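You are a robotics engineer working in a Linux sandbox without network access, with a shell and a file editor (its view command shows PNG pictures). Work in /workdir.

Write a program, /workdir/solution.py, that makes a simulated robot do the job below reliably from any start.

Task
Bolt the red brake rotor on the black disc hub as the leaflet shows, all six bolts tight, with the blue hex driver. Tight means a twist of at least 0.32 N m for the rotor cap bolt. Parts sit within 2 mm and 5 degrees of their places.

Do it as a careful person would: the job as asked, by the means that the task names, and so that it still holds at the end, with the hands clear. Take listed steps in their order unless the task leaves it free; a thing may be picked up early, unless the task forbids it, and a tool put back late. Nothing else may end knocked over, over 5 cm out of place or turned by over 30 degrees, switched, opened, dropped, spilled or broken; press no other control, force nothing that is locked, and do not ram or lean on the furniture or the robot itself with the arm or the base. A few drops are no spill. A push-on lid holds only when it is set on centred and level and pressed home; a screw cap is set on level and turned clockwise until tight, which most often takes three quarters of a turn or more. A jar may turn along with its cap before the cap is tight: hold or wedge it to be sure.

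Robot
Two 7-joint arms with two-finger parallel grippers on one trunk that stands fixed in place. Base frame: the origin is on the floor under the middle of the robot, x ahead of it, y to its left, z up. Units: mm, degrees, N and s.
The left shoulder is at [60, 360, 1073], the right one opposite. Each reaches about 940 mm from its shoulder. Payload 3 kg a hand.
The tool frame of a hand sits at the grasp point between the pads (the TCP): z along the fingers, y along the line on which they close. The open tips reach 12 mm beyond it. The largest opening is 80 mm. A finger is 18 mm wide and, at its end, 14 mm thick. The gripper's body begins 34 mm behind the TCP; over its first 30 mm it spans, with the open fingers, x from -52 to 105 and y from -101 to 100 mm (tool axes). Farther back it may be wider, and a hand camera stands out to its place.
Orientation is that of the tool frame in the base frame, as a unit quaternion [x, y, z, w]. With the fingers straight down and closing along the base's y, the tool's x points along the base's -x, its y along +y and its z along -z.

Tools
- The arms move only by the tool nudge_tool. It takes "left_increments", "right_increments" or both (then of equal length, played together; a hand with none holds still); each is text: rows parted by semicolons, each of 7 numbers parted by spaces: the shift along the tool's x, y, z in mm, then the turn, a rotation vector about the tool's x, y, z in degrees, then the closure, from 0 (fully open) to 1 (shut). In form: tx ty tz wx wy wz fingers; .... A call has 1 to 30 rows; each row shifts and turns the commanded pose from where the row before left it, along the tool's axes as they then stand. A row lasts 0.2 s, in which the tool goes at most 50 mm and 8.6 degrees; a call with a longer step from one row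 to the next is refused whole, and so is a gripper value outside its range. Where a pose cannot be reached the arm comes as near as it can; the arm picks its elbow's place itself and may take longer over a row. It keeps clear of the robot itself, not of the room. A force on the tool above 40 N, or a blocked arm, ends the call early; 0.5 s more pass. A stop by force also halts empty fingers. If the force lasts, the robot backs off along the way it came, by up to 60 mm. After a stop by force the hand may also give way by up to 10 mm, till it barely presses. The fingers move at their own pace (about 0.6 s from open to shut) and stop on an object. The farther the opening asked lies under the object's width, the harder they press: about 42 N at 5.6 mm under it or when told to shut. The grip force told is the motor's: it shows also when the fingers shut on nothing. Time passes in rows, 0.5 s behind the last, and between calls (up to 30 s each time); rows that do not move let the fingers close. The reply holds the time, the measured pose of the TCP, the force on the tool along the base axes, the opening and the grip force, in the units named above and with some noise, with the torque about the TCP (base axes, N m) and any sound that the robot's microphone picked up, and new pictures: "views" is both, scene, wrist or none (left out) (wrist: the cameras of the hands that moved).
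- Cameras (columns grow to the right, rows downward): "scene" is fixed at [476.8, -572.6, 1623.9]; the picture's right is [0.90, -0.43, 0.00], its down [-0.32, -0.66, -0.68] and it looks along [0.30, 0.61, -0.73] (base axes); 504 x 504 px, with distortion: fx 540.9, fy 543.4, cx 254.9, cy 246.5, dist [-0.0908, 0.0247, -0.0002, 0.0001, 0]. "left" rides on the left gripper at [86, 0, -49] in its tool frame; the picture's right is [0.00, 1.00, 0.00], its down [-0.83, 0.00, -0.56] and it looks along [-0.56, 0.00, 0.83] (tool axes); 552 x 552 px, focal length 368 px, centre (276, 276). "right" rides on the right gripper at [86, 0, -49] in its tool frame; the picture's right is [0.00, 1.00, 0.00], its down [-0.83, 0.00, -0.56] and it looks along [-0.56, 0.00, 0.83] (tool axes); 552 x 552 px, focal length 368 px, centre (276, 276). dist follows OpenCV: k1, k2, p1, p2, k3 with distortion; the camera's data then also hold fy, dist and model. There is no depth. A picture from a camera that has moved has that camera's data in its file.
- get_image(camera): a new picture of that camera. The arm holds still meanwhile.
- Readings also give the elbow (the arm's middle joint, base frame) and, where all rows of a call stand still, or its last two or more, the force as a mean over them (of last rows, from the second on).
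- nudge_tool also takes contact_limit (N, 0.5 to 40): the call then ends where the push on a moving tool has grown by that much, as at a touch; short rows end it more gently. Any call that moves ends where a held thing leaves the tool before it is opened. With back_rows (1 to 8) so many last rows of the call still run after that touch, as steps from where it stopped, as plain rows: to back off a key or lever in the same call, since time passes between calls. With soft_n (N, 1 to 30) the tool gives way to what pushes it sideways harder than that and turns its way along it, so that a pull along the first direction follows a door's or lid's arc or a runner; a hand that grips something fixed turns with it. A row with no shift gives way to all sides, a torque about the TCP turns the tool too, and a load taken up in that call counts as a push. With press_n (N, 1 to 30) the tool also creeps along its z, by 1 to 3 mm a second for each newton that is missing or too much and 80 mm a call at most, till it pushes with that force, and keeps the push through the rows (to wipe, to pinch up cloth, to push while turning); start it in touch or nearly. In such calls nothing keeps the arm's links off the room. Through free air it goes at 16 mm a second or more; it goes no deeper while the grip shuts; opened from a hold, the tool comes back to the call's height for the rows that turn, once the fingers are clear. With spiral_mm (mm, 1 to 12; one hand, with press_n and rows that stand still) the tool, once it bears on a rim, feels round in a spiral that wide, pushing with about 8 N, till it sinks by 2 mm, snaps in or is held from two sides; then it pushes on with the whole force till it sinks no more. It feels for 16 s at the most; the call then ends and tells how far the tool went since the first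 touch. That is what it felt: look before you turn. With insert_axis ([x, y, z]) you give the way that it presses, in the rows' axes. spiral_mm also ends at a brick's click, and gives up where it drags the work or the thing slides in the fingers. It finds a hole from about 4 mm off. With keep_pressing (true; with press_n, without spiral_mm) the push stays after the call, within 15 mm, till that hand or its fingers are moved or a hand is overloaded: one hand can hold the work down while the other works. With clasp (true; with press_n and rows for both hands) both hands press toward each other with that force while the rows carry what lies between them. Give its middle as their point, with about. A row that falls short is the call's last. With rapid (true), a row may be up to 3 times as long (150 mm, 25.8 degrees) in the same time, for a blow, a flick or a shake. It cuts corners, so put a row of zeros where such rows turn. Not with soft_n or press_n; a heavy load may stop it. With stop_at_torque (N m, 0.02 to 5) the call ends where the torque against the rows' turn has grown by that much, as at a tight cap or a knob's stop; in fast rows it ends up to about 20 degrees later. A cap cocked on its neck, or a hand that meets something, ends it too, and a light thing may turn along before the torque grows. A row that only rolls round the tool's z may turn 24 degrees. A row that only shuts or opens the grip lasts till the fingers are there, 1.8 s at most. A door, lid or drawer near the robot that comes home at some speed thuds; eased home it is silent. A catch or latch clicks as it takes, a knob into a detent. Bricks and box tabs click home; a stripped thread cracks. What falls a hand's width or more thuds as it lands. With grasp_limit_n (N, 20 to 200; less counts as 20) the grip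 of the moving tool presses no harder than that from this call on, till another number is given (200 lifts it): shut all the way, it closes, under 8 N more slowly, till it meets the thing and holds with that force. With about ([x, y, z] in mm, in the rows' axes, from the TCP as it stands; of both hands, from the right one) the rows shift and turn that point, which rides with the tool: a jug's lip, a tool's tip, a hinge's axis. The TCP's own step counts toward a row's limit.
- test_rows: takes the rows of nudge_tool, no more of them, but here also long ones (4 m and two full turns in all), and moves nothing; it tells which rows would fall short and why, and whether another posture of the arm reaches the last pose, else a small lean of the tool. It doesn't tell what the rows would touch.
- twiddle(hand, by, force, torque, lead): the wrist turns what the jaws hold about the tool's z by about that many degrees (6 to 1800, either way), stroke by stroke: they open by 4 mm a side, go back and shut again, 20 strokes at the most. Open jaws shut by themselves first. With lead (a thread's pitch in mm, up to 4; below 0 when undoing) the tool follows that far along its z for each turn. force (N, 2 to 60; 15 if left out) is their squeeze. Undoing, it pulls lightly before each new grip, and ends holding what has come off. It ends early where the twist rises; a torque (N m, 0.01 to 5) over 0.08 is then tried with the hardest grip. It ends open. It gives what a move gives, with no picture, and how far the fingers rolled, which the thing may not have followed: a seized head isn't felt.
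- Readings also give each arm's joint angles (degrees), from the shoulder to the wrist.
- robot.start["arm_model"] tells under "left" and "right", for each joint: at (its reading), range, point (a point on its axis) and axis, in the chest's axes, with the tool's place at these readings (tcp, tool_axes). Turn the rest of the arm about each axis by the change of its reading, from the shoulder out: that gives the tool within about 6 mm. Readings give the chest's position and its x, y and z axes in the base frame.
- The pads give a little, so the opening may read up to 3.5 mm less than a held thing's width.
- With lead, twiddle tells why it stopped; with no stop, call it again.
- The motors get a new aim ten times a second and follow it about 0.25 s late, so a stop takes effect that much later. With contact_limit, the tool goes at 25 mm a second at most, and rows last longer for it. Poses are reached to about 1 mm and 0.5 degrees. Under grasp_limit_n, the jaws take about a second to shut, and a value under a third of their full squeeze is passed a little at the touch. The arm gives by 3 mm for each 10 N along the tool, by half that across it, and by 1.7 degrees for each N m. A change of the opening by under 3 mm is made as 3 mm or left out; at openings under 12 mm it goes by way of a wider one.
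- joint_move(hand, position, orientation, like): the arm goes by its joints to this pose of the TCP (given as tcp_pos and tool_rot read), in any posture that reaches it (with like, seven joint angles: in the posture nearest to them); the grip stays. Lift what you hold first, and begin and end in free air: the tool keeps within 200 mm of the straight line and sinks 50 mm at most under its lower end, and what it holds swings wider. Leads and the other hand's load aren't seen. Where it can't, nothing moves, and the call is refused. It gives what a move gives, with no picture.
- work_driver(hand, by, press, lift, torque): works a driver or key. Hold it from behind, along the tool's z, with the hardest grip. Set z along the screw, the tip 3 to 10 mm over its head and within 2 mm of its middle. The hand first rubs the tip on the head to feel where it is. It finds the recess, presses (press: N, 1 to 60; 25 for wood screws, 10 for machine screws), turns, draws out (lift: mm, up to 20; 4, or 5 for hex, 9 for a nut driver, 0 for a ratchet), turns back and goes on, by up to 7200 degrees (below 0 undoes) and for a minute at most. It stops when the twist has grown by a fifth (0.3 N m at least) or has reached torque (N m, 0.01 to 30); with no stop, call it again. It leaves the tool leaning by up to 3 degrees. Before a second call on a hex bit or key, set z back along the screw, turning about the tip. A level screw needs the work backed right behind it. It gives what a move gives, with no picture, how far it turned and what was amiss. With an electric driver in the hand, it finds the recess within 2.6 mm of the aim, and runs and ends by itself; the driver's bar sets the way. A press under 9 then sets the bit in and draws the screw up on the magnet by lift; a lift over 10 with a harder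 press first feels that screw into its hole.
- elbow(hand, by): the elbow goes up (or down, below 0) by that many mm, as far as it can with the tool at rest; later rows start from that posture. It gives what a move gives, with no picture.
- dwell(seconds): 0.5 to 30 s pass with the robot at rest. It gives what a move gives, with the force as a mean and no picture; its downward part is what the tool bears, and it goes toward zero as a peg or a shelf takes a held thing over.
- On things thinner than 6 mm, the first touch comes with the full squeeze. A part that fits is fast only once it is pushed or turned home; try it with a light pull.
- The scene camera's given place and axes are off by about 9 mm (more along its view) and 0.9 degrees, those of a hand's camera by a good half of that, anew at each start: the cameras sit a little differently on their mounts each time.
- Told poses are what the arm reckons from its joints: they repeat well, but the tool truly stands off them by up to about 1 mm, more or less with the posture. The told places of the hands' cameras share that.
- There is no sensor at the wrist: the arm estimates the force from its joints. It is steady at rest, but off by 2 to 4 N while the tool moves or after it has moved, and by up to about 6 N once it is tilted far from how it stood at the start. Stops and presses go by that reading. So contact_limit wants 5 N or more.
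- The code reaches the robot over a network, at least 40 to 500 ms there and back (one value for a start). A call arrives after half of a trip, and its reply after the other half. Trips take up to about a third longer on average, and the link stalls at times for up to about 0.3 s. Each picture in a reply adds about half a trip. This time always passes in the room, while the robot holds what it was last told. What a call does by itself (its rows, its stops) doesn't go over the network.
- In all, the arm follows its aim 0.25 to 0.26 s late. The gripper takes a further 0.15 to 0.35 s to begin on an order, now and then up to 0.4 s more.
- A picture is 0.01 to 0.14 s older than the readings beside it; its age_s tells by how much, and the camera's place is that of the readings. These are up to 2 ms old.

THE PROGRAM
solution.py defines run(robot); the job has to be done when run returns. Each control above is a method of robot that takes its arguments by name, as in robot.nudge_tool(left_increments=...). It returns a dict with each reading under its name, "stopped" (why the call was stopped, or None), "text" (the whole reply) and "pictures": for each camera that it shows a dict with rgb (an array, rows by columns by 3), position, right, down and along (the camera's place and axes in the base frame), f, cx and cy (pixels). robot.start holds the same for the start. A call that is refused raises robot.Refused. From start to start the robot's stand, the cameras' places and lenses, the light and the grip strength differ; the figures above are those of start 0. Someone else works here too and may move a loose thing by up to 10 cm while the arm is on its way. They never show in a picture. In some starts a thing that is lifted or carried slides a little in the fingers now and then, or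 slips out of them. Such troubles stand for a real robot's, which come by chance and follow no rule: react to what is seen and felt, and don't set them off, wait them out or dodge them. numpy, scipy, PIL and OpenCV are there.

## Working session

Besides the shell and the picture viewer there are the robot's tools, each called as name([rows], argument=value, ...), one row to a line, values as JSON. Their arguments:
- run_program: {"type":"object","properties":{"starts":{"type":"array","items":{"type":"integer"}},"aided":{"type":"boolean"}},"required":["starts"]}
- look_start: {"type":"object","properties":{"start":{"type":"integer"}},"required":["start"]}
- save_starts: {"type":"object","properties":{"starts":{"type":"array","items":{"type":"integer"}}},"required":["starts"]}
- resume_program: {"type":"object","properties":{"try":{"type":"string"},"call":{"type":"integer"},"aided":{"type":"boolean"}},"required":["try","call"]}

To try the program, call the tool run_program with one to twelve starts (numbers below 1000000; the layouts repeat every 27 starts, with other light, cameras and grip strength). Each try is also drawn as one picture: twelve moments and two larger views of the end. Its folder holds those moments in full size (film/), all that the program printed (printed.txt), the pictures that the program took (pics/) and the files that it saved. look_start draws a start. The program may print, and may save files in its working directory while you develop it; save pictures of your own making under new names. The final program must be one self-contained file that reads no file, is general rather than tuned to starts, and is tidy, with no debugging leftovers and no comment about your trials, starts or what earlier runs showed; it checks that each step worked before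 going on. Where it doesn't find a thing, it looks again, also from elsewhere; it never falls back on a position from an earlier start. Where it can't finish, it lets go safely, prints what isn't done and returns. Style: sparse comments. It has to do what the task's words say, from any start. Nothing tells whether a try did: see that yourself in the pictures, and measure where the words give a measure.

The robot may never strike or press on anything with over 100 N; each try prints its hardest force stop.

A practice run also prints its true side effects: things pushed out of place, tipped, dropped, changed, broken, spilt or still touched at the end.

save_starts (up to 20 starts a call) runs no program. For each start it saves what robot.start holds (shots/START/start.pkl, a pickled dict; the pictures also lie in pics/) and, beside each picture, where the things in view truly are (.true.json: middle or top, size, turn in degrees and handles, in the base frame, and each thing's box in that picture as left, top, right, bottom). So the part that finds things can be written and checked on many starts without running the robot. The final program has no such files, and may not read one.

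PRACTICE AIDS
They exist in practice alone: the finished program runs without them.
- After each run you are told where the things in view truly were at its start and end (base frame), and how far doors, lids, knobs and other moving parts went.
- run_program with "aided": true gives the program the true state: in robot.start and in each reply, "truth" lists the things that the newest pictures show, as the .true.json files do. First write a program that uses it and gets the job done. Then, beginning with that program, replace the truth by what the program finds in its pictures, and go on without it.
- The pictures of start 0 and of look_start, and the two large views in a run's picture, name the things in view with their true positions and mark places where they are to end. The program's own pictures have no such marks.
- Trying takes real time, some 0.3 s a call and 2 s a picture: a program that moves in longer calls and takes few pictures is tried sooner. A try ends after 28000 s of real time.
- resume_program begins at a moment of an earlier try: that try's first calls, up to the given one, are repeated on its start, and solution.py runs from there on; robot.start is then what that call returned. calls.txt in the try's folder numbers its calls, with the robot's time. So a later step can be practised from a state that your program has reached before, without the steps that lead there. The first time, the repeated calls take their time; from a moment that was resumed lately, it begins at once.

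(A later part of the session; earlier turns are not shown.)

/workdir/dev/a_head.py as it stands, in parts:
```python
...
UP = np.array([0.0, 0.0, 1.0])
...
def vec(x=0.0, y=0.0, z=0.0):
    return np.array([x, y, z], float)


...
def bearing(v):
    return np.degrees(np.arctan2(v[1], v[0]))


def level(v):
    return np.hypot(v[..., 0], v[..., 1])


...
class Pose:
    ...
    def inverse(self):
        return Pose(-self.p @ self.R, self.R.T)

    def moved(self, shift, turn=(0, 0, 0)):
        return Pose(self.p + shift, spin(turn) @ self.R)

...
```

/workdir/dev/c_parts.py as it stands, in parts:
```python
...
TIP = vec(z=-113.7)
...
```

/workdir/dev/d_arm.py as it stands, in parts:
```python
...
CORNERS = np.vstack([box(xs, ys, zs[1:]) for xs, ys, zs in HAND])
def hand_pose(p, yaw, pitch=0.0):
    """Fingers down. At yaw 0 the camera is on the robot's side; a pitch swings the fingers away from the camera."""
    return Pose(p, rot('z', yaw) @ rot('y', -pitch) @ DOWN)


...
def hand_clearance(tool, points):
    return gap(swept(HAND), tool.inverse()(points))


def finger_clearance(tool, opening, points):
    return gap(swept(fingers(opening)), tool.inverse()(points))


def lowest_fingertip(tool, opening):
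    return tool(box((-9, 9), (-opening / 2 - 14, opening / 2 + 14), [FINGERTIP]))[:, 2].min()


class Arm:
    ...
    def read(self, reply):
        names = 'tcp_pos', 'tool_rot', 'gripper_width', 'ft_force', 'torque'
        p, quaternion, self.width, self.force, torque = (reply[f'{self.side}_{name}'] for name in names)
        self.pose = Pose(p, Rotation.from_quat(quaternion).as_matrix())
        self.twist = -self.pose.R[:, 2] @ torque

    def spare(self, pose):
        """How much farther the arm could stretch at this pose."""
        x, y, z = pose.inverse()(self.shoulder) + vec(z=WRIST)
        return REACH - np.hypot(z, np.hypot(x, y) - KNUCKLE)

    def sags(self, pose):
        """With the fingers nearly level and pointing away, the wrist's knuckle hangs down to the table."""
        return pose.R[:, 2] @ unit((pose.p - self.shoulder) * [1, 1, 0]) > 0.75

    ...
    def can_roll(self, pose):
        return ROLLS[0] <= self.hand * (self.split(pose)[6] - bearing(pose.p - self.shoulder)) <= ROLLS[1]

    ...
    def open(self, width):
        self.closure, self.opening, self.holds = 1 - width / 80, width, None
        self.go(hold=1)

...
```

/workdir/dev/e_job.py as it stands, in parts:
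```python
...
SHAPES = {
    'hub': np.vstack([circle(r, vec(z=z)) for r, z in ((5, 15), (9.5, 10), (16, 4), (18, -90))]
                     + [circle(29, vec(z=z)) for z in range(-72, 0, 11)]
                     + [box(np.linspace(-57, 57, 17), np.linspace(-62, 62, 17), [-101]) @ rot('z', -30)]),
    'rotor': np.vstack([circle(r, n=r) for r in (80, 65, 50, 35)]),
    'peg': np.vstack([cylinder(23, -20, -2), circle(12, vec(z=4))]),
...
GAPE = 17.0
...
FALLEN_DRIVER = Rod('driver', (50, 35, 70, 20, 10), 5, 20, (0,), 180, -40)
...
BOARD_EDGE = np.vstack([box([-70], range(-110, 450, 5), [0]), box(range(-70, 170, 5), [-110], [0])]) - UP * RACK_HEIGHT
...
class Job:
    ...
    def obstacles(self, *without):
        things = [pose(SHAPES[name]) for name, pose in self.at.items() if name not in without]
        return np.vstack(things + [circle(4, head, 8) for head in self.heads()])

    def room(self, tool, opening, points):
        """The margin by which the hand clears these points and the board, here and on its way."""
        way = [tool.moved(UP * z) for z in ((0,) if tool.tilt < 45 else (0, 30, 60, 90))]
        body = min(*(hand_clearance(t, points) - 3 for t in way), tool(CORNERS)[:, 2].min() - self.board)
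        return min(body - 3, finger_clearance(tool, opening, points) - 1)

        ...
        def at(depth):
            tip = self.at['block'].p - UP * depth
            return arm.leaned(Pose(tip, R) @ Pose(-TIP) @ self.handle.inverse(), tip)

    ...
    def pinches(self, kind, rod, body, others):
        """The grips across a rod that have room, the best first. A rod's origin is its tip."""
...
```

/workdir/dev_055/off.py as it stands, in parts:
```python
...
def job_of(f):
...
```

```bash
cd /workdir; awk '$1>=655 && $1<=900' runs/059_start215/trace.txt | cut -c1-200 | grep -v "  look " | grep -v " l go" | awk '!/r go/ || /stopped/ || / g [1-9][0-9]/' | head -120
```

```text
 655 1305.2     r roll 12 <631.20 40.10 1056.30 y40.13 t0.47> e [-0.11  0.55 -8.7 ] f [0.00 -1.30 -0.50] tw 0.14 w 17.00 g 34.10  
 656 1306.4     r go 3 <631.20 39.90 1054.00 y40.13 t0.46> e [-0.11  0.35 -0.2 ] f [-0.10 -1.90 0.00] tw 0.10 w 17.00 g 33.70  
 657 1312.1     r roll 30 <631.60 39.80 1048.10 y-147.48 t0.34> e [0. 0. 0.] f [-0.10 -1.40 1.90] tw 0.04 w 17.00 g 33.40 stopped in row 26 (right hand): the torque grew by the amount asked; the comma
 657 1312.1 stroke 5.68 5.28 True
 658 1313.5     r roll 4 <631.60 39.50 1048.10 y-150.82 t0.26> e [ 0.01 -0.3   0.  ] f [-1.10 -0.90 -0.30] tw 0.24 w 17.00 g 34.20  
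 659 1314.8     r roll 4 <631.60 39.30 1048.10 y-153.76 t0.16> e [ 0.02 -0.5   0.  ] f [-0.60 -2.70 0.70] tw 0.63 w 17.00 g 33.80  
 660 1316.2     r roll 4 <631.30 39.20 1048.10 y-157.27 t0.23> e [-0.27 -0.6   0.  ] f [-0.20 -1.80 0.60] tw 0.40 w 17.00 g 34.00  
 661 1317.6     r roll 4 <631.50 39.40 1048.10 y-160.55 t0.16> e [-0.06 -0.4   0.  ] f [-0.30 -2.10 -0.30] tw 0.64 w 17.20 g 33.90  
 662 1319.0     r roll 4 <631.60 39.60 1048.10 y-164.02 t0.26> e [ 0.05 -0.2   0.  ] f [1.00 -3.10 0.00] tw 0.84 w 18.00 g 33.70  
 663 1320.2     r roll 3 <631.20 40.10 1048.00 y-154.46 t0.23> e [-0.38  0.3  -0.1 ] f [-0.70 0.30 0.60] tw 0.05 w 17.00 g 33.50  
 664 1321.6     r go 4 <631.50 39.30 1056.30 y-154.46 t0.11> e [ 0.3 -0.8  0.3] f [0.60 -0.90 -1.50] tw -0.06 w 17.00 g 33.80  
 664 1321.6 ===== tighten
 665 1324.1     r go 16 <781.50 -148.40 1082.30 y-96.65 t0.26> e [0. 0. 0.] f [-0.60 -0.40 -0.70] tw 0.08 w 0.00 g 24.30 stopped in row 10 (right hand): the held thing left the tool; the commanded pos
 665 1324.1 ##### TROUBLE the driver is not in the fingers
 665 1324.1 ===== trouble
 685 1351.8 hunted <651.37 49.45 930.56 y-28.95 t0.08>
 685 1351.8 cal [ 4.31 -2.5   7.22 -0.19 -0.57 -0.31] [0.90 0.83 0.74 0.67]
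 685 1351.8 rotor <651.37 49.33 931.84 y-32.04 t0.00>
 693 1369.4 rack <690.37 -149.89 826.70 y-0.30 t0.00>
 697 1374.6 aims [[220 -100 0] [220 -70 0] [220 -40 0] [220 -10 0] [220 20 0] [220 50 0] [220 80 0] [220 110 0] [220 140 0] [280 170 0]]
 705 1389.8 fallen <813.68 -279.37 814.36 y-70.73 t86.86> [0.64 0.63 0.64 0.65]
 705 1389.8 driver <813.68 -279.37 814.36 y-70.73 t86.86>
 705 1389.8 ===== survey
 711 1404.4 head 0 [ 0.24 -0.17  5.23] 0.95
 711 1404.4 head 1 [-0.15 -0.    5.28] 0.95
 711 1404.4 head 2 [-0.09 -0.42  5.26] 0.95
 711 1404.4 head 3 [-0.22 -0.22  5.25] 0.90
 711 1404.4 head 4 [0.07 0.03 5.26] 1.00
 711 1404.4 head 5 [ 0.13 -0.38  5.14] 0.85
 711 1404.4 ===== inspect
 712 1404.4 retrieve 190 False [<748.27 -301.67 815.87 y-161.17 t0.00> <735.00 -220.13 849.36 y120.00 t20.00>]
 717 1418.1     r go 1 <748.20 -301.80 816.60 y-161.24 t0.16> e [-0.07 -0.13  0.73] f [-0.10 -1.40 1.90] tw 0.18 w 3.00 g 33.60  
 718 1418.9     r go 1 <748.20 -301.80 816.60 y-161.24 t0.16> e [-0.07 -0.13  0.73] f [0.00 -1.60 1.80] tw 0.18 w 3.00 g 34.20  
 719 1421.3     r go 9 <748.70 -301.60 861.80 y-161.24 t0.11> e [0.43 0.07 0.93] f [0.10 -1.10 -1.10] tw 0.04 w 3.00 g 34.20  
 720 1426.9     r go 25 <734.90 -220.60 860.00 y120.06 t19.97> e [-0.1  -0.47  0.64] f [0.80 -2.20 -0.20] tw 0.06 w 3.00 g 34.30  
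 721 1430.2     r go 14 <734.60 -220.20 846.70 y120.22 t19.97> e [-0.4  -0.07  1.34] f [-0.40 -1.30 0.60] tw 0.15 w 3.00 g 33.60  
 728 1440.8 aims [[220 -100 0] [220 -70 0] [220 -40 0] [220 -10 0] [220 20 0] [220 50 0] [220 80 0] [220 110 0] [220 140 0] [220 170 0]]
 736 1456.3 fallen <765.54 -274.49 814.18 y26.02 t78.32> [0.66 0.73 0.57 0.61]
 736 1456.3 driver <765.54 -274.49 814.18 y26.02 t78.32>
 736 1456.3 ===== recover_driver
 737 1456.3 retrieve 295 False [<734.47 -214.13 832.07 y117.24 t0.00> <709.58 -299.99 831.30 y120.00 t0.00>]
 745 1475.9     r go 1 <734.20 -214.30 832.20 y117.07 t0.00> e [-0.29  0.12 -0.03] f [0.10 -0.90 0.80] tw 0.03 w 3.00 g 33.30  
 746 1476.7     r go 1 <734.20 -214.40 832.20 y117.07 t0.16> e [-0.29  0.02 -0.03] f [0.10 -1.00 0.90] tw 0.03 w 3.00 g 33.60  
 747 1479.1     r go 9 <734.20 -214.20 876.70 y117.07 t0.00> e [-0.27 -0.07 -0.37] f [0.30 -1.30 -1.60] tw -0.06 w 3.00 g 34.20  
 748 1483.3     r go 18 <709.10 -300.30 841.10 y119.49 t0.11> e [-0.48 -0.31 -0.2 ] f [-0.30 0.80 0.30] tw 0.03 w 3.00 g 33.90  
 749 1486.7     r go 14 <709.60 -300.20 827.60 y119.49 t0.11> e [ 0.02 -0.21  0.3 ] f [-0.30 0.00 2.00] tw -0.04 w 3.00 g 33.80  
 756 1497.2 aims [[220 -100 0] [220 -70 0] [220 -40 0] [220 -10 0] [220 20 0] [220 50 0] [220 80 0] [220 110 0] [220 140 0] [220 170 0]]
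 764 1511.2 fallen <731.48 -362.86 810.47 y-88.05 t83.91> [0.17 0.13 0.23 0.55]
 766 1517.6 aims [[220 -100 0] [220 -70 0] [220 -40 0] [220 -10 0] [220 20 0] [220 50 0] [220 80 0] [220 110 0] [220 140 0] [220 170 0]]
 774 1534.5 fallen <742.49 -357.83 808.73 y30.98 t88.97> [0.61 0.49 0.48 0.55]
 774 1534.5 driver <742.49 -357.83 808.73 y30.98 t88.97>
 774 1534.5 ===== recover_driver
 775 1534.5 retrieve 150 False [<712.55 -307.93 812.58 y-59.03 t0.00> <709.58 -299.99 828.96 y-60.00 t15.00>]
 779 1547.9     r go 10 <712.10 -308.40 812.50 y-59.23 t0.11> e [0. 0. 0.] f [-0.10 -0.30 1.30] tw 0.02 w 17.50 g 0.10 stopped in row 9 (right hand): the force on the tool changed by as much as was as
 780 1549.5     r go 5 <712.10 -308.30 812.40 y-58.67 t0.00> e [0. 0. 0.] f [-0.30 -1.50 1.70] tw 0.05 w 17.50 g 0.60 stopped in row 5 (right hand): the force on the tool changed by as much as was ask
 780 1549.5 felt [-0.45 -0.37 -0.18]
 782 1551.5     r go 1 <712.10 -308.20 812.50 y-58.67 t0.11> e [ 0.   0.1 -0.3] f [0.00 -1.30 1.50] tw 0.08 w 3.00 g 33.90  
 783 1552.3     r go 1 <712.10 -308.20 812.50 y-58.67 t0.11> e [ 0.   0.1 -0.3] f [0.00 -1.10 1.50] tw 0.07 w 3.00 g 34.40  
 784 1554.7     r go 9 <713.40 -308.40 857.40 y-59.18 t0.00> e [ 0.85 -0.47 -0.18] f [0.10 -0.40 -1.20] tw -0.05 w 3.00 g 34.20  
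 785 1556.5     r go 16 <720.60 -317.80 988.30 y-59.53 t6.07> e [0. 0. 0.] f [-0.80 -0.20 0.40] tw 0.13 w 0.00 g 24.40 stopped in row 6 (right hand): the held thing left the tool; the commanded pose i
 785 1556.5 ##### TROUBLE the fallen part is not in the fingers
 785 1556.5 ===== trouble
 805 1584.3 hunted <651.41 49.30 930.61 y30.89 t0.48>
 805 1584.3 cal [ 4.04 -2.42  7.14 -0.11 -0.44 -0.37] [0.90 0.88 0.78 0.69]
 805 1584.3 rotor <651.28 49.46 931.52 y28.08 t0.00>
 813 1602.3 rack <690.10 -149.53 826.70 y-0.11 t0.00>
 821 1613.8 handle <744.75 -300.95 911.48 y79.10 t0.00> 0.00
 821 1613.8 aims [[220 -100 0] [220 -70 0] [220 -40 0] [220 -10 0] [220 20 0] [220 50 0] [220 80 0] [220 110 0] [220 140 0] [220 170 0]]
 829 1629.5 fallen None None
 831 1634.5 aims [[220 -100 0] [220 -70 0] [220 -40 0] [220 -10 0] [220 20 0] [220 50 0] [220 80 0] [220 110 0] [220 140 0] [220 170 0]]
 839 1651.3 fallen <788.78 -437.18 807.55 y30.82 t89.99> [0.54 0.64 0.59 0.57]
 839 1651.3 driver <788.78 -437.18 807.55 y30.82 t89.99>
 839 1651.3 ===== survey
 842 1651.3 retrieve 36 False [<821.41 -491.88 812.54 y90.82 t0.00> <709.82 -299.57 833.71 y-90.00 t15.00>]
 847 1669.6     r go 10 <821.30 -491.70 812.50 y90.97 t0.26> e [0. 0. 0.] f [0.20 -0.40 1.30] tw 0.12 w 17.50 g 0.00 stopped in row 10 (right hand): the force on the tool changed by as much as was ask
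 848 1671.5     r go 5 <821.10 -492.00 812.40 y90.65 t0.00> e [0. 0. 0.] f [0.00 -0.90 0.90] tw 0.18 w 17.50 g 0.00 stopped in row 5 (right hand): the force on the tool changed by as much as was asked
 848 1671.5 felt [-0.31 -0.12 -0.14]
 850 1673.5     r go 1 <820.80 -491.80 812.40 y90.65 t0.11> e [-0.3  0.2 -0.4] f [-0.20 -0.60 0.10] tw 0.12 w 3.00 g 34.20  
 851 1674.3     r go 1 <820.70 -491.80 812.20 y90.65 t0.11> e [-0.4  0.2 -0.6] f [-0.50 -0.50 0.10] tw 0.11 w 3.00 g 33.80  
 852 1676.7     r go 9 <820.30 -491.60 857.70 y90.81 t0.11> e [-1.11  0.28  0.16] f [0.30 -2.10 -1.20] tw -0.13 w 3.00 g 33.80  
 853 1683.3     r go 30 <709.20 -330.10 956.10 y-90.35 t14.95> e [-0.62 -0.34 -0.27] f [-0.20 -1.90 0.60] tw 0.10 w 3.00 g 33.80  
 854 1685.2     r go 7 <709.30 -299.90 843.90 y-90.13 t15.20> e [-0.52 -0.33  0.19] f [-0.40 0.00 0.50] tw 0.06 w 3.00 g 33.30  
 855 1688.6     r go 14 <709.70 -300.20 829.60 y-90.12 t15.12> e [-0.12 -0.63 -0.11] f [0.20 -0.40 1.50] tw 0.01 w 3.00 g 34.20  
 862 1699.3 aims [[220 -100 0] [220 -70 0] [220 -40 0] [220 -10 0] [220 20 0] [220 50 0] [220 80 0] [220 110 0] [220 140 0] [220 170 0]]
 870 1713.3 fallen <709.47 -357.27 808.01 y-0.28 t88.97> [0.71 0.57 0.37 0.67]
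 870 1713.3 driver <709.47 -357.27 808.01 y-0.28 t88.97>
 870 1713.3 ===== recover_driver
 871 1713.3 retrieve 110 False [<709.76 -299.08 814.15 y-90.28 t0.00> <709.82 -299.57 831.13 y-60.00 t15.00>]
 878 1729.5     r go 1 <709.90 -298.60 814.20 y-90.16 t0.11> e [ 0.37  0.44 -0.03] f [-1.10 -0.70 1.40] tw -0.06 w 3.00 g 34.30  
 879 1730.3     r go 1 <710.00 -298.50 814.20 y-90.16 t0.16> e [ 0.47  0.54 -0.03] f [-1.30 -0.50 1.30] tw -0.06 w 3.00 g 34.20  
 880 1732.7     r go 9 <709.80 -299.10 858.90 y-90.16 t0.16> e [ 0.04 -0.02 -0.25] f [-0.90 -0.90 -2.40] tw -0.11 w 3.00 g 33.40  
 881 1737.1     r go 19 <710.10 -299.50 840.70 y-60.42 t14.78> e [ 0.28  0.07 -0.43] f [1.00 -0.80 1.10] tw 0.15 w 3.00 g 34.30  
 882 1740.5     r go 14 <710.30 -299.60 828.50 y-60.41 t14.53> e [ 0.48 -0.03  1.37] f [-0.80 0.10 4.60] tw -0.01 w 3.00 g 33.80  
 889 1752.5 aims [[220 -100 0] [220 -70 0] [220 -40 0] [220 -10 0] [220 20 0] [220 50 0] [220 80 0] [220 110 0] [220 140 0] [220 170 0]]
 897 1766.5 fallen <729.88 -336.89 803.57 y4.30 t87.48> [0.34 0.36 0.22 0.34]
 899 1773.0 aims [[220 -100 0] [220 -70 0] [220 -40 0] [220 -10 0] [220 20 0] [220 50 0] [220 80 0] [220 110 0] [220 140 0] [220 170 0]]
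```

```bash
cd /workdir; awk '$1>=900' runs/059_start215/trace.txt | cut -c1-200 | grep -v "  look " | grep -v " l go" | awk '!/r go/' | grep -v "aims\|hunted\| cal \|  *rack \|  *rotor \|peck" | head -90; tail -5 runs/059_start215/calls.txt; ls runs/059_start215/film
```

```text
 907 1789.8 fallen <736.53 -345.50 808.09 y30.00 t89.59> [0.48 0.47 0.40 0.50]
 907 1789.8 driver <736.53 -345.50 808.09 y30.00 t89.59>
 907 1789.8 ===== recover_driver
 908 1789.8 retrieve 100 False [<707.44 -295.10 812.63 y-60.01 t0.00> <709.82 -299.57 829.78 y-60.00 t15.00>]
 932 1838.1 fallen <736.88 -345.41 808.48 y29.54 t89.24> [0.69 0.69 0.65 0.67]
 932 1838.1 driver <736.88 -345.41 808.48 y29.54 t89.24>
 932 1838.1 ===== recover_driver
 933 1838.1 retrieve 106 False [<708.18 -294.78 814.33 y-60.46 t0.00> <709.82 -299.57 830.71 y-60.00 t15.00>]
 960 1890.7 fallen <736.27 -345.12 808.50 y30.27 t89.21> [0.67 0.72 0.71 0.59]
 960 1890.7 driver <736.27 -345.12 808.50 y30.27 t89.21>
 960 1890.7 ===== recover_driver
 961 1890.7 retrieve 106 False [<706.94 -294.86 814.38 y-59.73 t0.00> <709.82 -299.57 830.72 y-60.00 t15.00>]
 986 1940.4 fallen <726.72 -350.62 802.44 y-18.04 t88.85> [0.25 0.22 0.23 0.38]
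 996 1963.7 fallen <736.78 -345.39 808.13 y30.42 t89.63> [0.50 0.48 0.38 0.46]
 996 1963.7 driver <736.78 -345.39 808.13 y30.42 t89.63>
 996 1963.7 ===== recover_driver
 997 1963.7 retrieve 101 False [<707.32 -295.20 812.72 y-59.59 t0.00> <709.82 -299.57 829.82 y-60.00 t15.00>]
1024 2016.6 fallen <729.85 -338.24 802.34 y2.62 t88.26> [0.29 0.38 0.12 0.35]
1034 2039.8 fallen <735.79 -345.41 808.10 y30.77 t89.47> [0.51 0.48 0.39 0.48]
1034 2039.8 driver <735.79 -345.41 808.10 y30.77 t89.47>
1034 2039.8 ===== recover_driver
1035 2039.8 retrieve 100 False [<706.02 -295.40 812.51 y-59.23 t0.00> <709.82 -299.57 829.60 y-60.00 t15.00>]
1040 2053.8 felt [ 0.08  0.1  -0.01]
1062 2093.3 fallen <735.95 -344.56 808.72 y29.90 t89.26> [0.68 0.76 0.65 0.56]
1062 2093.3 driver <735.95 -344.56 808.72 y29.90 t89.26>
1062 2093.3 ===== recover_driver
1063 2093.3 retrieve 113 False [<706.94 -294.12 814.54 y-60.10 t0.00> <709.82 -299.57 830.72 y-60.00 t15.00>]
1088 2143.9 fallen <736.99 -345.55 808.45 y29.96 t89.24> [0.69 0.69 0.70 0.53]
1088 2143.9 driver <736.99 -345.55 808.45 y29.96 t89.24>
1088 2143.9 ===== recover_driver
1089 2143.9 retrieve 106 False [<707.94 -295.13 814.30 y-60.04 t0.00> <709.82 -299.57 830.74 y-60.00 t15.00>]
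1115 2194.7 fallen <736.67 -344.66 808.62 y30.32 t89.34> [0.64 0.80 0.69 0.58]
1115 2194.7 driver <736.67 -344.66 808.62 y30.32 t89.34>
1115 2194.7 ===== recover_driver
1116 2194.7 retrieve 106 False [<707.29 -294.42 814.35 y-59.68 t0.00> <709.82 -299.57 830.61 y-60.00 t15.00>]
1142 2245.7 fallen <730.64 -339.46 803.87 y3.55 t87.43> [0.30 0.34 0.12 0.35]
1152 2268.7 fallen <729.08 -354.65 804.66 y6.76 t86.02> [0.29 0.17 0.25 0.14]
1162 2292.2 fallen <728.62 -335.33 798.43 y2.02 t89.55> [0.37 0.29 0.38 0.30]
1172 2317.1 fallen <728.67 -340.48 799.21 y-0.41 t89.66> [0.37 0.21 0.56 0.28]
1172 2317.1 ##### TROUBLE the driver was not found
1172 2317.1 ===== trouble
1208 2376.7 handle <735.16 -345.75 813.08 y30.08 t0.00> 0.43
1216 2393.7 fallen <737.29 -346.54 808.36 y30.68 t89.31> [0.54 0.51 0.40 0.48]
1216 2393.7 driver <737.29 -346.54 808.36 y30.68 t89.31>
1216 2393.7 ===== survey
1217 2393.7 retrieve 103 False [<707.60 -296.49 812.58 y-59.33 t0.00> <709.75 -299.41 829.41 y-60.00 t15.00>]
1222 2408.1 felt [-0.1   0.09 -0.08]
1244 2447.5 fallen <736.46 -344.71 808.68 y30.19 t89.27> [0.67 0.70 0.70 0.66]
1244 2447.5 driver <736.46 -344.71 808.68 y30.19 t89.27>
1244 2447.5 ===== recover_driver
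1245 2447.5 retrieve 107 False [<707.19 -294.41 814.49 y-59.81 t0.00> <709.75 -299.41 830.70 y-60.00 t15.00>]
1271 2498.7 fallen <729.78 -338.82 803.56 y3.38 t87.65> [0.34 0.39 0.20 0.35]
1281 2522.1 fallen <736.41 -346.08 808.21 y30.39 t89.59> [0.51 0.49 0.36 0.53]
1281 2522.1 driver <736.41 -346.08 808.21 y30.39 t89.59>
1281 2522.1 ===== recover_driver
1282 2522.1 retrieve 102 False [<706.98 -295.87 812.76 y-59.61 t0.00> <709.75 -299.41 829.64 y-60.00 t15.00>]
1287 2536.7 felt [ 0.42 -0.23 -0.36]
1309 2576.2 fallen <736.19 -344.51 808.60 y29.76 t89.35> [0.69 0.78 0.62 0.68]
1309 2576.2 driver <736.19 -344.51 808.60 y29.76 t89.35>
1309 2576.2 ===== recover_driver
1310 2576.2 retrieve 110 False [<707.31 -293.98 814.33 y-60.24 t0.00> <709.75 -299.41 830.69 y-60.00 t15.00>]
1320 2596.5 ##### TROUBLE the fallen part is not in the fingers
1320 2596.5 ===== trouble
1360 2662.3 fallen <664.05 -243.86 816.51 y2.93 t89.82> [0.66 0.68 0.69 0.57]
1360 2662.3 driver <664.05 -243.86 816.51 y2.93 t89.82>
1360 2662.3 ===== survey
1360 2662.3 retrieve 0 False None
1361 2662.3 shove [  -0.29 -100.      0.  ] 57.30 44 <690.60 -117.63 821.67 y-90.17 t0.00>
1383 2734.9 fallen <666.40 -289.97 808.16 y-0.10 t86.25> [0.67 0.55 0.66 0.55]
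1383 2734.9 driver <666.40 -289.97 808.16 y-0.10 t86.25>
1383 2734.9 ===== recover_driver
1384 2734.9 retrieve 10 False [<666.48 -247.23 815.94 y-90.10 t10.00> <709.70 -299.55 826.51 y-60.00 t22.00>]
1391 2751.2 ##### TROUBLE the right hand was stopped in row 1 (right hand): the force on the tool passed its limit at 40 N (the readings are from after the stop); the commanded pose is now the measure
1391 2751.2 ===== trouble
1431 2818.0 fallen <667.01 -289.92 809.13 y-0.12 t86.53> [0.72 0.56 0.62 0.54]
1431 2818.0 driver <667.01 -289.92 809.13 y-0.12 t86.53>
1431 2818.0 ===== survey
1432 2818.0 retrieve 10 False [<667.10 -247.17 816.70 y-90.12 t10.00> <709.74 -299.25 826.28 y-60.00 t22.00>]
1439 2834.2 ##### TROUBLE the right hand was stopped in row 1 (right hand): the force on the tool passed its limit at 40 N (the readings are from after the stop); the commanded pose is now the measure
1439 2834.2 ===== trouble
1479 2899.9 fallen <668.04 -289.43 808.26 y-0.18 t86.53> [0.69 0.58 0.67 0.54]
1479 2899.9 driver <668.04 -289.43 808.26 y-0.18 t86.53>
1479 2899.9 ===== survey
1480 2899.9 retrieve 9 False [<668.17 -246.68 815.83 y-90.17 t10.00> <709.95 -299.26 826.34 y-60.00 t22.00>]
1487 2916.2 ##### TROUBLE the right hand was stopped in row 1 (right hand): the force on the tool passed its limit at 40 N (the readings are from after the stop); the commanded pose is now the measure
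1487 2916.2 ===== trouble
1527 2982.6 fallen <668.32 -289.21 808.36 y-0.24 t86.40> [0.70 0.56 0.70 0.58]
1527 2982.6 driver <668.32 -289.21 808.36 y-0.24 t86.40>
1527 2982.6 ===== survey
1528 2982.6 retrieve 7 False [<668.50 -246.46 816.03 y-90.24 t10.00> <709.64 -299.26 826.39 y-60.00 t22.00>]
1931 3771.0 s nudge_tool
1932 3771.1 s get_image
1933 3773.4 s nudge_tool
1934 3774.2 s nudge_tool
1935 3779.8 s nudge_tool
00_0s.png
01_99s.png
02_207s.png
03_485s.png
04_824s.png
05_1133s.png
06_1640s.png
07_2123s.png
08_2572s.png
09_2834s.png
10_3160s.png
11_3780s.png
```

```bash
cd /workdir; cat dev/off.py | head -70; cat dev/t74.py; ls runs/059_start215/state_0[79]*
```

```text
import glob, pickle, sys, re
exec(''.join(open(f'/workdir/dev/{n}.py').read() for n in ('a_head', 'b_vis', 'c_parts', 'd_arm', 'e_job')))
np.set_printoptions(suppress=True, precision=2, linewidth=220)
Pose.__repr__ = lambda s: '<%.2f %.2f %.2f y%.2f t%.2f>' % (*s.p, s.yaw, s.tilt)
def told_tcp(p):
    return (Pose(p['position'], np.array([p['right'], p['down'], p['along']]).T) @ CAMERA.inverse()).p
def dbg(*a):
    if VERBOSE: print(*a)
VERBOSE = False
def job_of(f):
    def rich(v):
        return Pose(*v[1:]) if isinstance(v, tuple) and v and isinstance(v[0], str) and v[0] == 'Pose' else {k: rich(x) for k, x in v.items()} if isinstance(v, dict) else v
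    _, state = pickle.load(open(f, 'rb'))
    job = Job.__new__(Job)
    for side in ('left', 'right'):
        arm = Arm.__new__(Arm)
        vars(arm).update(rich(state.pop(side)), robot=None)
        setattr(job, side, arm)
    vars(job).update(rich(state))
    return job
def looks(pattern, where=None):
    for f in sorted(glob.glob(f'/workdir/runs/{pattern}/v*.pkl')):
        d = pickle.load(open(f, 'rb'))
        if where is None or d['where'] == where:
            v = View(d['picture'], d.get('tcp', told_tcp(d['picture'])), d['mount'], d['width']); v.file, v.truth, v.side = f, d['truth'], d['side']
            yield v
def after(v, word):
    n = int(v.file[-7:-4]); lines = open(v.file[:-8] + 'trace.txt').read().split('\n')
    i = next(k for k, l in enumerate(lines) if f' look {n} ' in l)
    for l in lines[i + 1:]:
        if ' look ' in l: return
        if l[12:].startswith(word): return l[12:]
def pose_of(text):
    x, y, z, yaw = map(float, re.search(r'<(\S+) (\S+) (\S+) y(\S+) ', text).groups())
    return upright(vec(x, y, z), yaw)
def draw(v, parts, scale=3, crop=None):
    im = cv2.resize(v.rgb.astype(np.uint8), None, fx=scale, fy=scale, interpolation=cv2.INTER_CUBIC)
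    for model, pose in parts:
        e = find_edges(v, model, pose, 2)
        for uv in v.project(pose(e[:, :3])):
            cv2.circle(im, tuple(np.round((uv + .5) * scale - .5).astype(int)), 1, (0, 255, 0), -1)
    if crop is not None:
        c = (v.project(crop[0]) * scale).astype(int); h = crop[1] * scale
        im = cv2.copyMakeBorder(im, h, h, h, h, cv2.BORDER_CONSTANT)[max(c[1], 0):max(c[1], 0) + 2 * h, max(c[0], 0):max(c[0], 0) + 2 * h]
    return im
def sheet(ims, cols=4, name='/workdir/v/a.png'):
    h, w = max(i.shape[0] for i in ims), max(i.shape[1] for i in ims)
    out = np.zeros((h * -(-len(ims) // cols), w * cols, 3), np.uint8)
    for k, i in enumerate(ims):
        out[k // cols * h:k // cols * h + i.shape[0], k % cols * w:k % cols * w + i.shape[1]] = i
    cv2.imwrite(name, out[..., ::-1])
exec(open('/workdir/dev/off.py').read())
import time
def describe(p):
    return '(yaw %.0f tilt %.0f)' % (p.yaw, p.tilt)
cases = []
for s in (168, 170, 171, 173):
    for f in sorted(glob.glob(f'runs/054_start{s}/state_*survey.pkl')):
        job = job_of(f)
        if job.at['driver'].tilt > 20: cases.append((s, job))
for s, p, yaw in ((164, (780.59, 260.2, 818.42), -51), (167, (661.2, -249.4, 818), -89), (163, (540, -4, 818.4), 150)):
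    job = job_of(glob.glob(f'runs/054_start{s}/state_*take_driver.pkl')[0]); job.at['driver'] = Pose(p, rot('z', yaw) @ rot('x', 180)); cases.append((s, job))
for s, job in cases:
    driver, block = job.at['driver'], job.at['block']
    rod, body, others = driver @ Pose(TIP), driver(SHAPES['driver']), np.vstack([job.obstacles('driver'), job.at['rack'](BOARD_EDGE)])
    t = time.time()
    picks = job.pinches(FALLEN_DRIVER, rod, body, others); job.layings_made = 0
    st = next(job.stowings(FALLEN_DRIVER, rod, picks, others, block.p), None)
    la = None if st else next(job.layings(FALLEN_DRIVER, rod, body, picks, others), None)
    print(s, driver, len(picks), 'STOW ' + ' '.join(map(describe, st)) if st else 'LAY ' + ' '.join(map(describe, la)) + str(la[1] @ la[0].inverse() @ driver) if la else 'NONE', '%.1f' % (time.time() - t), flush=True)
raise SystemExit
for f in sorted(glob.glob('runs/054_start16[39]/state_01*survey.pkl')) + sorted(glob.glob('runs/054_start1*/state_*mount_rotor.pkl')):
    job = job_of(f)
    def stop(*a, **k): raise Stop
    job.right.open = stop
    try: job.take_driver()
    except Stop: print(f, job.handle)
runs/059_start215/state_0705_survey.pkl
runs/059_start215/state_0711_inspect.pkl
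runs/059_start215/state_0736_recover_driver.pkl
runs/059_start215/state_0774_recover_driver.pkl
runs/059_start215/state_0785_trouble.pkl
runs/059_start215/state_0907_recover_driver.pkl
runs/059_start215/state_0932_recover_driver.pkl
runs/059_start215/state_0960_recover_driver.pkl
runs/059_start215/state_0996_recover_driver.pkl
```

View /workdir/runs/059_start215/film/07_2123s.png

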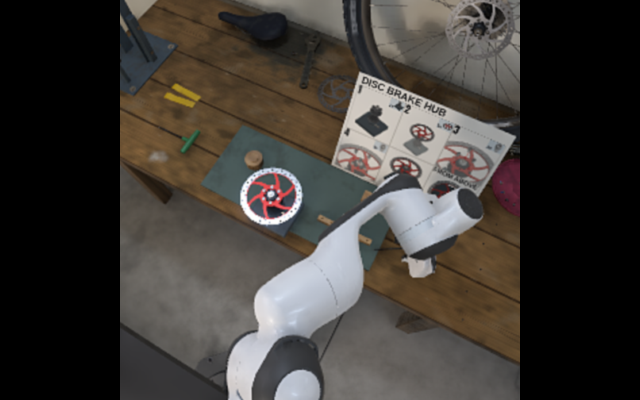

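```bash
cd /workdir; cat > dev/t90.py <<'E'
exec(open('/workdir/dev/off.py').read())
job = job_of('runs/059_start215/state_0932_recover_driver.pkl')
print(job.at)
driver, block = job.at['driver'], job.at['block']
rod, body, others = driver @ Pose(TIP), driver(SHAPES['driver']), np.vstack([job.obstacles('driver'), job.at['rack'](BOARD_EDGE)])
kind, arm, mouth = FALLEN_DRIVER, job.right, block.p
picks = job.pinches(kind, rod, body, others)
print(len(picks))
oth = others[level(others - mouth) > 23]
for pick in picks:
    held = pick.inverse() @ rod
    x, y, z = -held.R[:, 2]
    ideal = np.degrees(np.arctan2(x, z))
    if abs(y) < 0.05:
        print(pick, 'ideal %.0f' % ideal, held.p)
        if -95 < ideal < 55:
            for yaw in range(0, 360, 30):
                R = hand_pose(mouth, yaw, ideal).R
                p = Pose(mouth - R @ held.p, R)
                print('    ', yaw, p, 'room %.0f' % job.room(p.moved(-UP * kind.depth), GAPE, oth), lowest_fingertip(p, GAPE) > mouth[2] + kind.depth, 'spare %.0f' % arm.spare(p), arm.can_roll(p), arm.sags(p))
E
python3 dev/t90.py | head -120
```

```text
{'rotor': <651.28 49.46 931.52 y-31.92 t0.00>, 'peg': <759.98 189.79 838.70 y-10.02 t0.00>, 'rack': <690.10 -149.53 826.70 y-0.11 t0.00>, 'driver': <736.88 -345.41 808.48 y29.54 t89.24>, 'block': <800.03 -170.03 848.92 y-0.38 t0.00>, 'hub': <651.28 49.46 929.52 y-31.92 t0.00>}
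106
<708.18 -294.78 814.33 y-60.46 t0.00> ideal -91 [-55.5    0.     4.33]
     0 <805.10 -170.03 904.36 y0.00 t89.24> room -6 True spare -259 True False
     30 <804.42 -167.49 904.36 y30.00 t89.24> room -6 True spare -256 True False
     60 <802.57 -165.64 904.36 y60.00 t89.24> room -6 True spare -181 True False
     90 <800.03 -164.96 904.36 y90.00 t89.24> room -6 True spare -74 True False
     120 <797.49 -165.64 904.36 y120.00 t89.24> room -6 True spare 41 True False
     150 <795.64 -167.49 904.36 y150.00 t89.24> room -6 True spare 130 True False
     180 <794.96 -170.03 904.36 y180.00 t89.24> room -6 True spare 156 True True
     210 <795.64 -172.56 904.36 y-150.00 t89.24> room -6 True spare 156 False True
     240 <797.49 -174.42 904.36 y-120.00 t89.24> room -6 True spare 127 False False
     270 <800.03 -175.10 904.36 y-90.00 t89.24> room -6 True spare 37 True False
     300 <802.57 -174.42 904.36 y-60.00 t89.24> room -6 True spare -79 True False
     330 <804.42 -172.56 904.36 y-30.00 t89.24> room -6 True spare -185 True False
<705.47 -289.99 814.33 y-60.46 t0.00> ideal -91 [-50.     0.     4.33]
     0 <805.03 -170.03 898.86 y0.00 t89.24> room -9 True spare -259 True False
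     30 <804.36 -167.53 898.86 y30.00 t89.24> room -9 True spare -257 True False
     60 <802.53 -165.70 898.86 y60.00 t89.24> room -9 True spare -182 True False
     90 <800.03 -165.03 898.86 y90.00 t89.24> room -9 True spare -75 True False
     120 <797.53 -165.70 898.86 y120.00 t89.24> room -9 True spare 40 True False
     150 <795.70 -167.53 898.86 y150.00 t89.24> room -9 True spare 129 True False
     180 <795.03 -170.03 898.86 y180.00 t89.24> room -9 True spare 155 True True
     210 <795.70 -172.53 898.86 y-150.00 t89.24> room -9 True spare 155 False True
     240 <797.53 -174.36 898.86 y-120.00 t89.24> room -9 True spare 126 False False
     270 <800.03 -175.03 898.86 y-90.00 t89.24> room -9 True spare 36 True False
     300 <802.53 -174.36 898.86 y-60.00 t89.24> room -9 True spare -80 True False
     330 <804.36 -172.53 898.86 y-30.00 t89.24> room -9 True spare -186 True False
<705.47 -289.99 814.33 y119.54 t0.00> ideal 91 [50.    0.    4.33]
<708.18 -294.78 814.33 y119.54 t0.00> ideal 91 [55.5   0.    4.33]
<705.90 -290.75 814.26 y-60.46 t10.00> ideal -81 [-49.35   0.    13.03]
     0 <804.97 -170.03 899.73 y180.00 t80.76> room -6 True spare -242 True False
     30 <804.30 -167.56 899.73 y-150.00 t80.76> room -6 True spare -240 True False
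     60 <802.50 -165.75 899.73 y-120.00 t80.76> room -6 True spare -170 True False
     90 <800.03 -165.09 899.73 y-90.00 t80.76> room -6 True spare -65 True False
     120 <797.56 -165.75 899.73 y-60.00 t80.76> room -6 True spare 48 True False
     150 <795.76 -167.56 899.73 y-30.00 t80.76> room -6 True spare 134 True False
     180 <795.10 -170.03 899.73 y-0.00 t80.76> room -3 True spare 152 True True
     210 <795.76 -172.50 899.73 y30.00 t80.76> room -6 True spare 153 False True
     240 <797.56 -174.30 899.73 y60.00 t80.76> room 2 True spare 131 False False
     270 <800.03 -174.96 899.73 y90.00 t80.76> room -6 True spare 44 True False
     300 <802.50 -174.30 899.73 y120.00 t80.76> room -6 True spare -70 True False
     330 <804.30 -172.50 899.73 y150.00 t80.76> room -6 True spare -173 True False
<705.04 -289.24 814.26 y119.54 t10.00> ideal 101 [49.12  0.   -4.34]
<718.04 -312.18 814.07 y-60.46 t0.00> ideal -91 [-75.49   0.     4.07]
     0 <805.10 -170.03 924.36 y0.00 t89.24> room -6 True spare -256 True False
     30 <804.42 -167.49 924.36 y30.00 t89.24> room -6 True spare -254 True False
     60 <802.57 -165.64 924.36 y60.00 t89.24> room -6 True spare -178 True False
     90 <800.03 -164.96 924.36 y90.00 t89.24> room -6 True spare -70 True False
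     120 <797.49 -165.64 924.36 y120.00 t89.24> room -6 True spare 46 True False
     150 <795.64 -167.49 924.36 y150.00 t89.24> room -6 True spare 135 True False
     180 <794.96 -170.03 924.36 y180.00 t89.24> room -5 True spare 159 True True
     210 <795.64 -172.56 924.36 y-150.00 t89.24> room -5 True spare 160 False True
     240 <797.49 -174.42 924.36 y-120.00 t89.24> room -5 True spare 132 False False
     270 <800.03 -175.10 924.36 y-90.00 t89.24> room -4 True spare 41 True False
     300 <802.57 -174.42 924.36 y-60.00 t89.24> room -6 True spare -75 True False
     330 <804.42 -172.56 924.36 y-30.00 t89.24> room -6 True spare -182 True False
<715.33 -307.39 814.07 y-60.46 t0.00> ideal -91 [-69.99  -0.     4.07]
     0 <805.03 -170.03 918.86 y0.00 t89.24> room -6 True spare -257 True False
     30 <804.36 -167.53 918.86 y30.00 t89.24> room -6 True spare -255 True False
     60 <802.53 -165.70 918.86 y60.00 t89.24> room -6 True spare -179 True False
     90 <800.03 -165.03 918.86 y90.00 t89.24> room -6 True spare -71 True False
     120 <797.53 -165.70 918.86 y120.00 t89.24> room -6 True spare 45 True False
     150 <795.70 -167.53 918.86 y150.00 t89.24> room -6 True spare 133 True False
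     180 <795.03 -170.03 918.86 y180.00 t89.24> room -6 True spare 158 True True
     210 <795.70 -172.53 918.86 y-150.00 t89.24> room -6 True spare 159 False True
     240 <797.53 -174.36 918.86 y-120.00 t89.24> room -6 True spare 131 False False
     270 <800.03 -175.03 918.86 y-90.00 t89.24> room -6 True spare 40 True False
     300 <802.53 -174.36 918.86 y-60.00 t89.24> room -6 True spare -76 True False
     330 <804.36 -172.53 918.86 y-30.00 t89.24> room -6 True spare -183 True False
<712.62 -302.61 814.07 y-60.46 t0.00> ideal -91 [-64.49  -0.     4.07]
     0 <804.96 -170.03 913.36 y0.00 t89.24> room -6 True spare -257 True False
     30 <804.30 -167.57 913.36 y30.00 t89.24> room -6 True spare -255 True False
     60 <802.49 -165.76 913.36 y60.00 t89.24> room -6 True spare -180 True False
     90 <800.03 -165.10 913.36 y90.00 t89.24> room -6 True spare -72 True False
     120 <797.57 -165.76 913.36 y120.00 t89.24> room -6 True spare 43 True False
     150 <795.76 -167.57 913.36 y150.00 t89.24> room -6 True spare 132 True False
     180 <795.10 -170.03 913.36 y180.00 t89.24> room -6 True spare 157 True True
     210 <795.76 -172.49 913.36 y-150.00 t89.24> room -6 True spare 158 False True
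     240 <797.57 -174.29 913.36 y-120.00 t89.24> room -6 True spare 130 False False
     270 <800.03 -174.95 913.36 y-90.00 t89.24> room -6 True spare 39 True False
     300 <802.49 -174.29 913.36 y-60.00 t89.24> room -6 True spare -77 True False
     330 <804.30 -172.49 913.36 y-30.00 t89.24> room -6 True spare -183 True False
<712.62 -302.61 814.07 y119.54 t0.00> ideal 91 [64.49  0.    4.07]
<715.33 -307.39 814.07 y119.54 t0.00> ideal 91 [69.99  0.    4.07]
<718.04 -312.18 814.07 y119.54 t0.00> ideal 91 [75.49  0.    4.07]
<715.76 -308.15 814.02 y-60.46 t10.00> ideal -81 [-69.09   0.    16.27]
     0 <805.00 -170.03 919.73 y180.00 t80.76> room -6 True spare -240 True False
     30 <804.33 -167.55 919.73 y-150.00 t80.76> room -6 True spare -239 True False
     60 <802.51 -165.73 919.73 y-120.00 t80.76> room -6 True spare -168 True False
     90 <800.03 -165.06 919.73 y-90.00 t80.76> room -6 True spare -62 True False
     120 <797.55 -165.73 919.73 y-60.00 t80.76> room -6 True spare 51 True False
     150 <795.73 -167.55 919.73 y-30.00 t80.76> room -6 True spare 138 True False
     180 <795.06 -170.03 919.73 y-0.00 t80.76> room 10 True spare 156 True True
     210 <795.73 -172.51 919.73 y30.00 t80.76> room 10 True spare 157 False True
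     240 <797.55 -174.33 919.73 y60.00 t80.76> room 12 True spare 135 False False
     270 <800.03 -174.99 919.73 y90.00 t80.76> room -3 True spare 47 True False
     300 <802.51 -174.33 919.73 y120.00 t80.76> room -6 True spare -67 True False
     330 <804.33 -172.51 919.73 y150.00 t80.76> room -6 True spare -171 True False
<702.76 -285.21 814.33 y-60.46 t0.00> ideal -91 [-44.5    0.     4.33]
     0 <804.96 -170.03 893.36 y0.00 t89.24> room -15 True spare -260 True False
     30 <804.30 -167.57 893.36 y30.00 t89.24> room -15 True spare -258 True False
     60 <802.49 -165.76 893.36 y60.00 t89.24> room -15 True spare -183 True False
     90 <800.03 -165.10 893.36 y90.00 t89.24> room -15 True spare -76 True False
     120 <797.57 -165.76 893.36 y120.00 t89.24> room -15 True spare 39 True False
     150 <795.76 -167.57 893.36 y150.00 t89.24> room -15 True spare 127 True False
     180 <795.10 -170.03 893.36 y180.00 t89.24> room -15 True spare 153 True True
     210 <795.76 -172.49 893.36 y-150.00 t89.24> room -15 True spare 154 False True
     240 <797.57 -174.29 893.36 y-120.00 t89.24> room -15 True spare 125 False False
     270 <800.03 -174.95 893.36 y-90.00 t89.24> room -15 True spare 34 True False
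     300 <802.49 -174.29 893.36 y-60.00 t89.24> room -15 True spare -81 True False
     330 <804.30 -172.49 893.36 y-30.00 t89.24> room -15 True spare -187 True False
<702.76 -285.21 814.33 y119.54 t0.00> ideal 91 [44.5   0.    4.33]
<713.35 -303.89 815.32 y-60.46 t15.00> ideal -76 [-62.35  -0.    22.21]
     0 <806.23 -170.03 914.82 y180.00 t75.76> room -6 True spare -231 True False
     30 <805.40 -166.93 914.82 y-150.00 t75.76> room -6 True spare -230 True False
     60 <803.13 -164.66 914.82 y-120.00 t75.76> room -6 True spare -162 True False
     90 <800.03 -163.83 914.82 y-90.00 t75.76> room -6 True spare -59 True False
     120 <796.93 -164.66 914.82 y-60.00 t75.76> room -6 True spare 53 True False
     150 <794.66 -166.93 914.82 y-30.00 t75.76> room -6 True spare 138 True False
```

```bash
cd /workdir; python3 dev/t90.py | grep ideal | awk '{print $4,$5,$7}' | sort | uniq -c; python3 dev/t90.py | grep -A12 -E "ideal (-6[0-9]|5[0-9]|4[0-9])" | grep -v "spare -" | head -70
```

```text
      7 y-60.46 t0.00> -91
      2 y-60.46 t10.00> -81
      2 y-60.46 t15.00> -76
      3 y-60.46 t20.00> -111
      7 y119.54 t0.00> 91
      2 y119.54 t10.00> 101
      2 y119.54 t15.00> 106
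      2 y119.54 t20.00> 71
```

```bash
cd /workdir; cat > dev/t91.py <<'E'
exec(open('/workdir/dev/off.py').read())
job = job_of('runs/059_start215/state_0932_recover_driver.pkl')
driver, block = job.at['driver'], job.at['block']
rod, body, others = driver @ Pose(TIP), driver(SHAPES['driver']), np.vstack([job.obstacles('driver'), job.at['rack'](BOARD_EDGE)])
kind, arm, mouth = FALLEN_DRIVER, job.right, block.p
ground = body[:, 2].min(); others = others[others[:, 2] > ground + 2]
print(ground, rod, job.board)
for spot, skew, (pitch, x) in product(kind.spots, (0, -180), [(22, 5.5), (28, 5.5), (-40, -5.5), (-50, -5.5)]):
    R = hand_pose(rod.p, bearing(-rod.R[:, 2]) + skew, pitch).R
    pick = Pose(rod(UP * spot) - R @ vec(x, 0, kind.bite), R)
    lift = max(0, ground + 0.3 - lowest_fingertip(pick, GAPE)); pick.p[2] += lift
    held = pick.inverse() @ rod
    a, b, c = -held.R[:, 2]
    print(spot, skew, pitch, 'ideal %.0f' % np.degrees(np.arctan2(a, c)), 'lift %.1f' % lift, 'spare %.0f' % arm.spare(pick), arm.can_roll(pick), 'hand %.1f' % hand_clearance(pick, others), 'corn %.1f' % (pick(CORNERS)[:, 2].min() - job.board), 'fing %.1f' % finger_clearance(pick, GAPE, others), 'body %.1f' % job.room(pick, GAPE, body))
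E
python3 dev/t91.py
```

```text
800.3418146359872 <680.82 -246.50 810.00 y29.54 t89.24> 808.7020688827372
50 0 22 ideal -69 lift 0.0 spare 111 True hand 31.0 corn 3.2 fing 5.5 body 0.2
50 0 28 ideal -63 lift 0.0 spare 100 True hand 28.4 corn -8.1 fing 5.6 body -11.1
50 0 -40 ideal -131 lift 0.0 spare 177 True hand 0.0 corn 3.7 fing 6.5 body 0.7
50 0 -50 ideal -141 lift 0.0 spare 177 True hand 0.0 corn -7.3 fing 4.9 body -10.3
50 -180 22 ideal 113 lift 0.0 spare 168 True hand 1.0 corn 3.2 fing 9.4 body 0.2
50 -180 28 ideal 119 lift 0.0 spare 172 True hand 0.0 corn -8.1 fing 8.4 body -11.1
50 -180 -40 ideal 51 lift 0.0 spare 75 True hand 23.1 corn 3.7 fing 7.5 body -3.5
50 -180 -50 ideal 41 lift 0.0 spare 54 True hand 19.3 corn -7.3 fing 9.4 body -10.3
35 0 22 ideal -69 lift 0.0 spare 119 True hand 30.8 corn 3.4 fing 0.0 body -2.4
35 0 28 ideal -63 lift 0.0 spare 107 True hand 27.5 corn -7.9 fing 0.0 body -10.9
35 0 -40 ideal -131 lift 0.0 spare 180 True hand 0.0 corn 3.9 fing 2.1 body 0.9
35 0 -50 ideal -141 lift 0.0 spare 180 True hand 0.0 corn -7.1 fing 1.3 body -10.1
35 -180 22 ideal 113 lift 0.0 spare 172 True hand 5.1 corn 3.4 fing 2.9 body 0.4
35 -180 28 ideal 119 lift 0.0 spare 176 True hand 1.0 corn -7.9 fing 2.7 body -10.9
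35 -180 -40 ideal 51 lift 0.0 spare 84 True hand 20.1 corn 3.9 fing 0.0 body -4.0
35 -180 -50 ideal 41 lift 0.0 spare 63 True hand 13.4 corn -7.1 fing 0.2 body -10.1
70 0 22 ideal -69 lift 0.0 spare 101 True hand 37.0 corn 3.0 fing 22.5 body -0.0
70 0 28 ideal -63 lift 0.0 spare 89 True hand 36.1 corn -8.4 fing 22.5 body -11.4
70 0 -40 ideal -131 lift 0.0 spare 172 True hand 3.4 corn 3.4 fing 20.1 body -3.6
70 0 -50 ideal -141 lift 0.0 spare 173 True hand 0.0 corn -7.6 fing 16.8 body -10.6
70 -180 22 ideal 113 lift 0.0 spare 162 True hand 0.0 corn 3.0 fing 24.0 body -0.0
70 -180 28 ideal 119 lift 0.0 spare 166 True hand 0.0 corn -8.4 fing 23.0 body -11.4
70 -180 -40 ideal 51 lift 0.0 spare 64 True hand 34.4 corn 3.4 fing 23.3 body -2.9
70 -180 -50 ideal 41 lift 0.0 spare 42 True hand 29.7 corn -7.6 fing 24.7 body -10.6
20 0 22 ideal -69 lift 0.0 spare 126 True hand 20.4 corn 3.6 fing 0.0 body -6.0
20 0 28 ideal -63 lift 0.0 spare 115 True hand 23.7 corn -7.7 fing 0.0 body -10.7
20 0 -40 ideal -131 lift 0.0 spare 183 True hand 1.4 corn 4.1 fing 0.0 body 1.1
20 0 -50 ideal -141 lift 0.0 spare 182 True hand 0.0 corn -6.9 fing 0.0 body -9.9
20 -180 22 ideal 113 lift 0.0 spare 176 True hand 6.0 corn 3.6 fing 0.0 body 0.6
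20 -180 28 ideal 119 lift 0.0 spare 180 True hand 2.4 corn -7.7 fing 0.0 body -10.7
20 -180 -40 ideal 51 lift 0.0 spare 92 True hand 20.3 corn 4.1 fing 0.0 body -2.1
20 -180 -50 ideal 41 lift 0.0 spare 72 True hand 13.5 corn -6.9 fing 0.0 body -9.9
10 0 22 ideal -69 lift 0.0 spare 130 True hand 17.2 corn 3.8 fing 0.0 body -4.6
10 0 28 ideal -63 lift 0.0 spare 119 True hand 18.6 corn -7.6 fing 0.0 body -10.6
10 0 -40 ideal -131 lift 0.0 spare 185 True hand 2.7 corn 4.2 fing 0.0 body 1.2
10 0 -50 ideal -141 lift 0.0 spare 184 True hand 0.0 corn -6.8 fing 0.0 body -9.8
10 -180 22 ideal 113 lift 0.0 spare 179 True hand 4.0 corn 3.8 fing 0.0 body 0.8
10 -180 28 ideal 119 lift 0.0 spare 182 True hand 0.0 corn -7.6 fing 0.0 body -10.6
10 -180 -40 ideal 51 lift 0.0 spare 97 True hand 20.4 corn 4.2 fing 0.0 body -1.8
10 -180 -50 ideal 41 lift 0.0 spare 77 True hand 13.6 corn -6.8 fing 0.0 body -9.8
```

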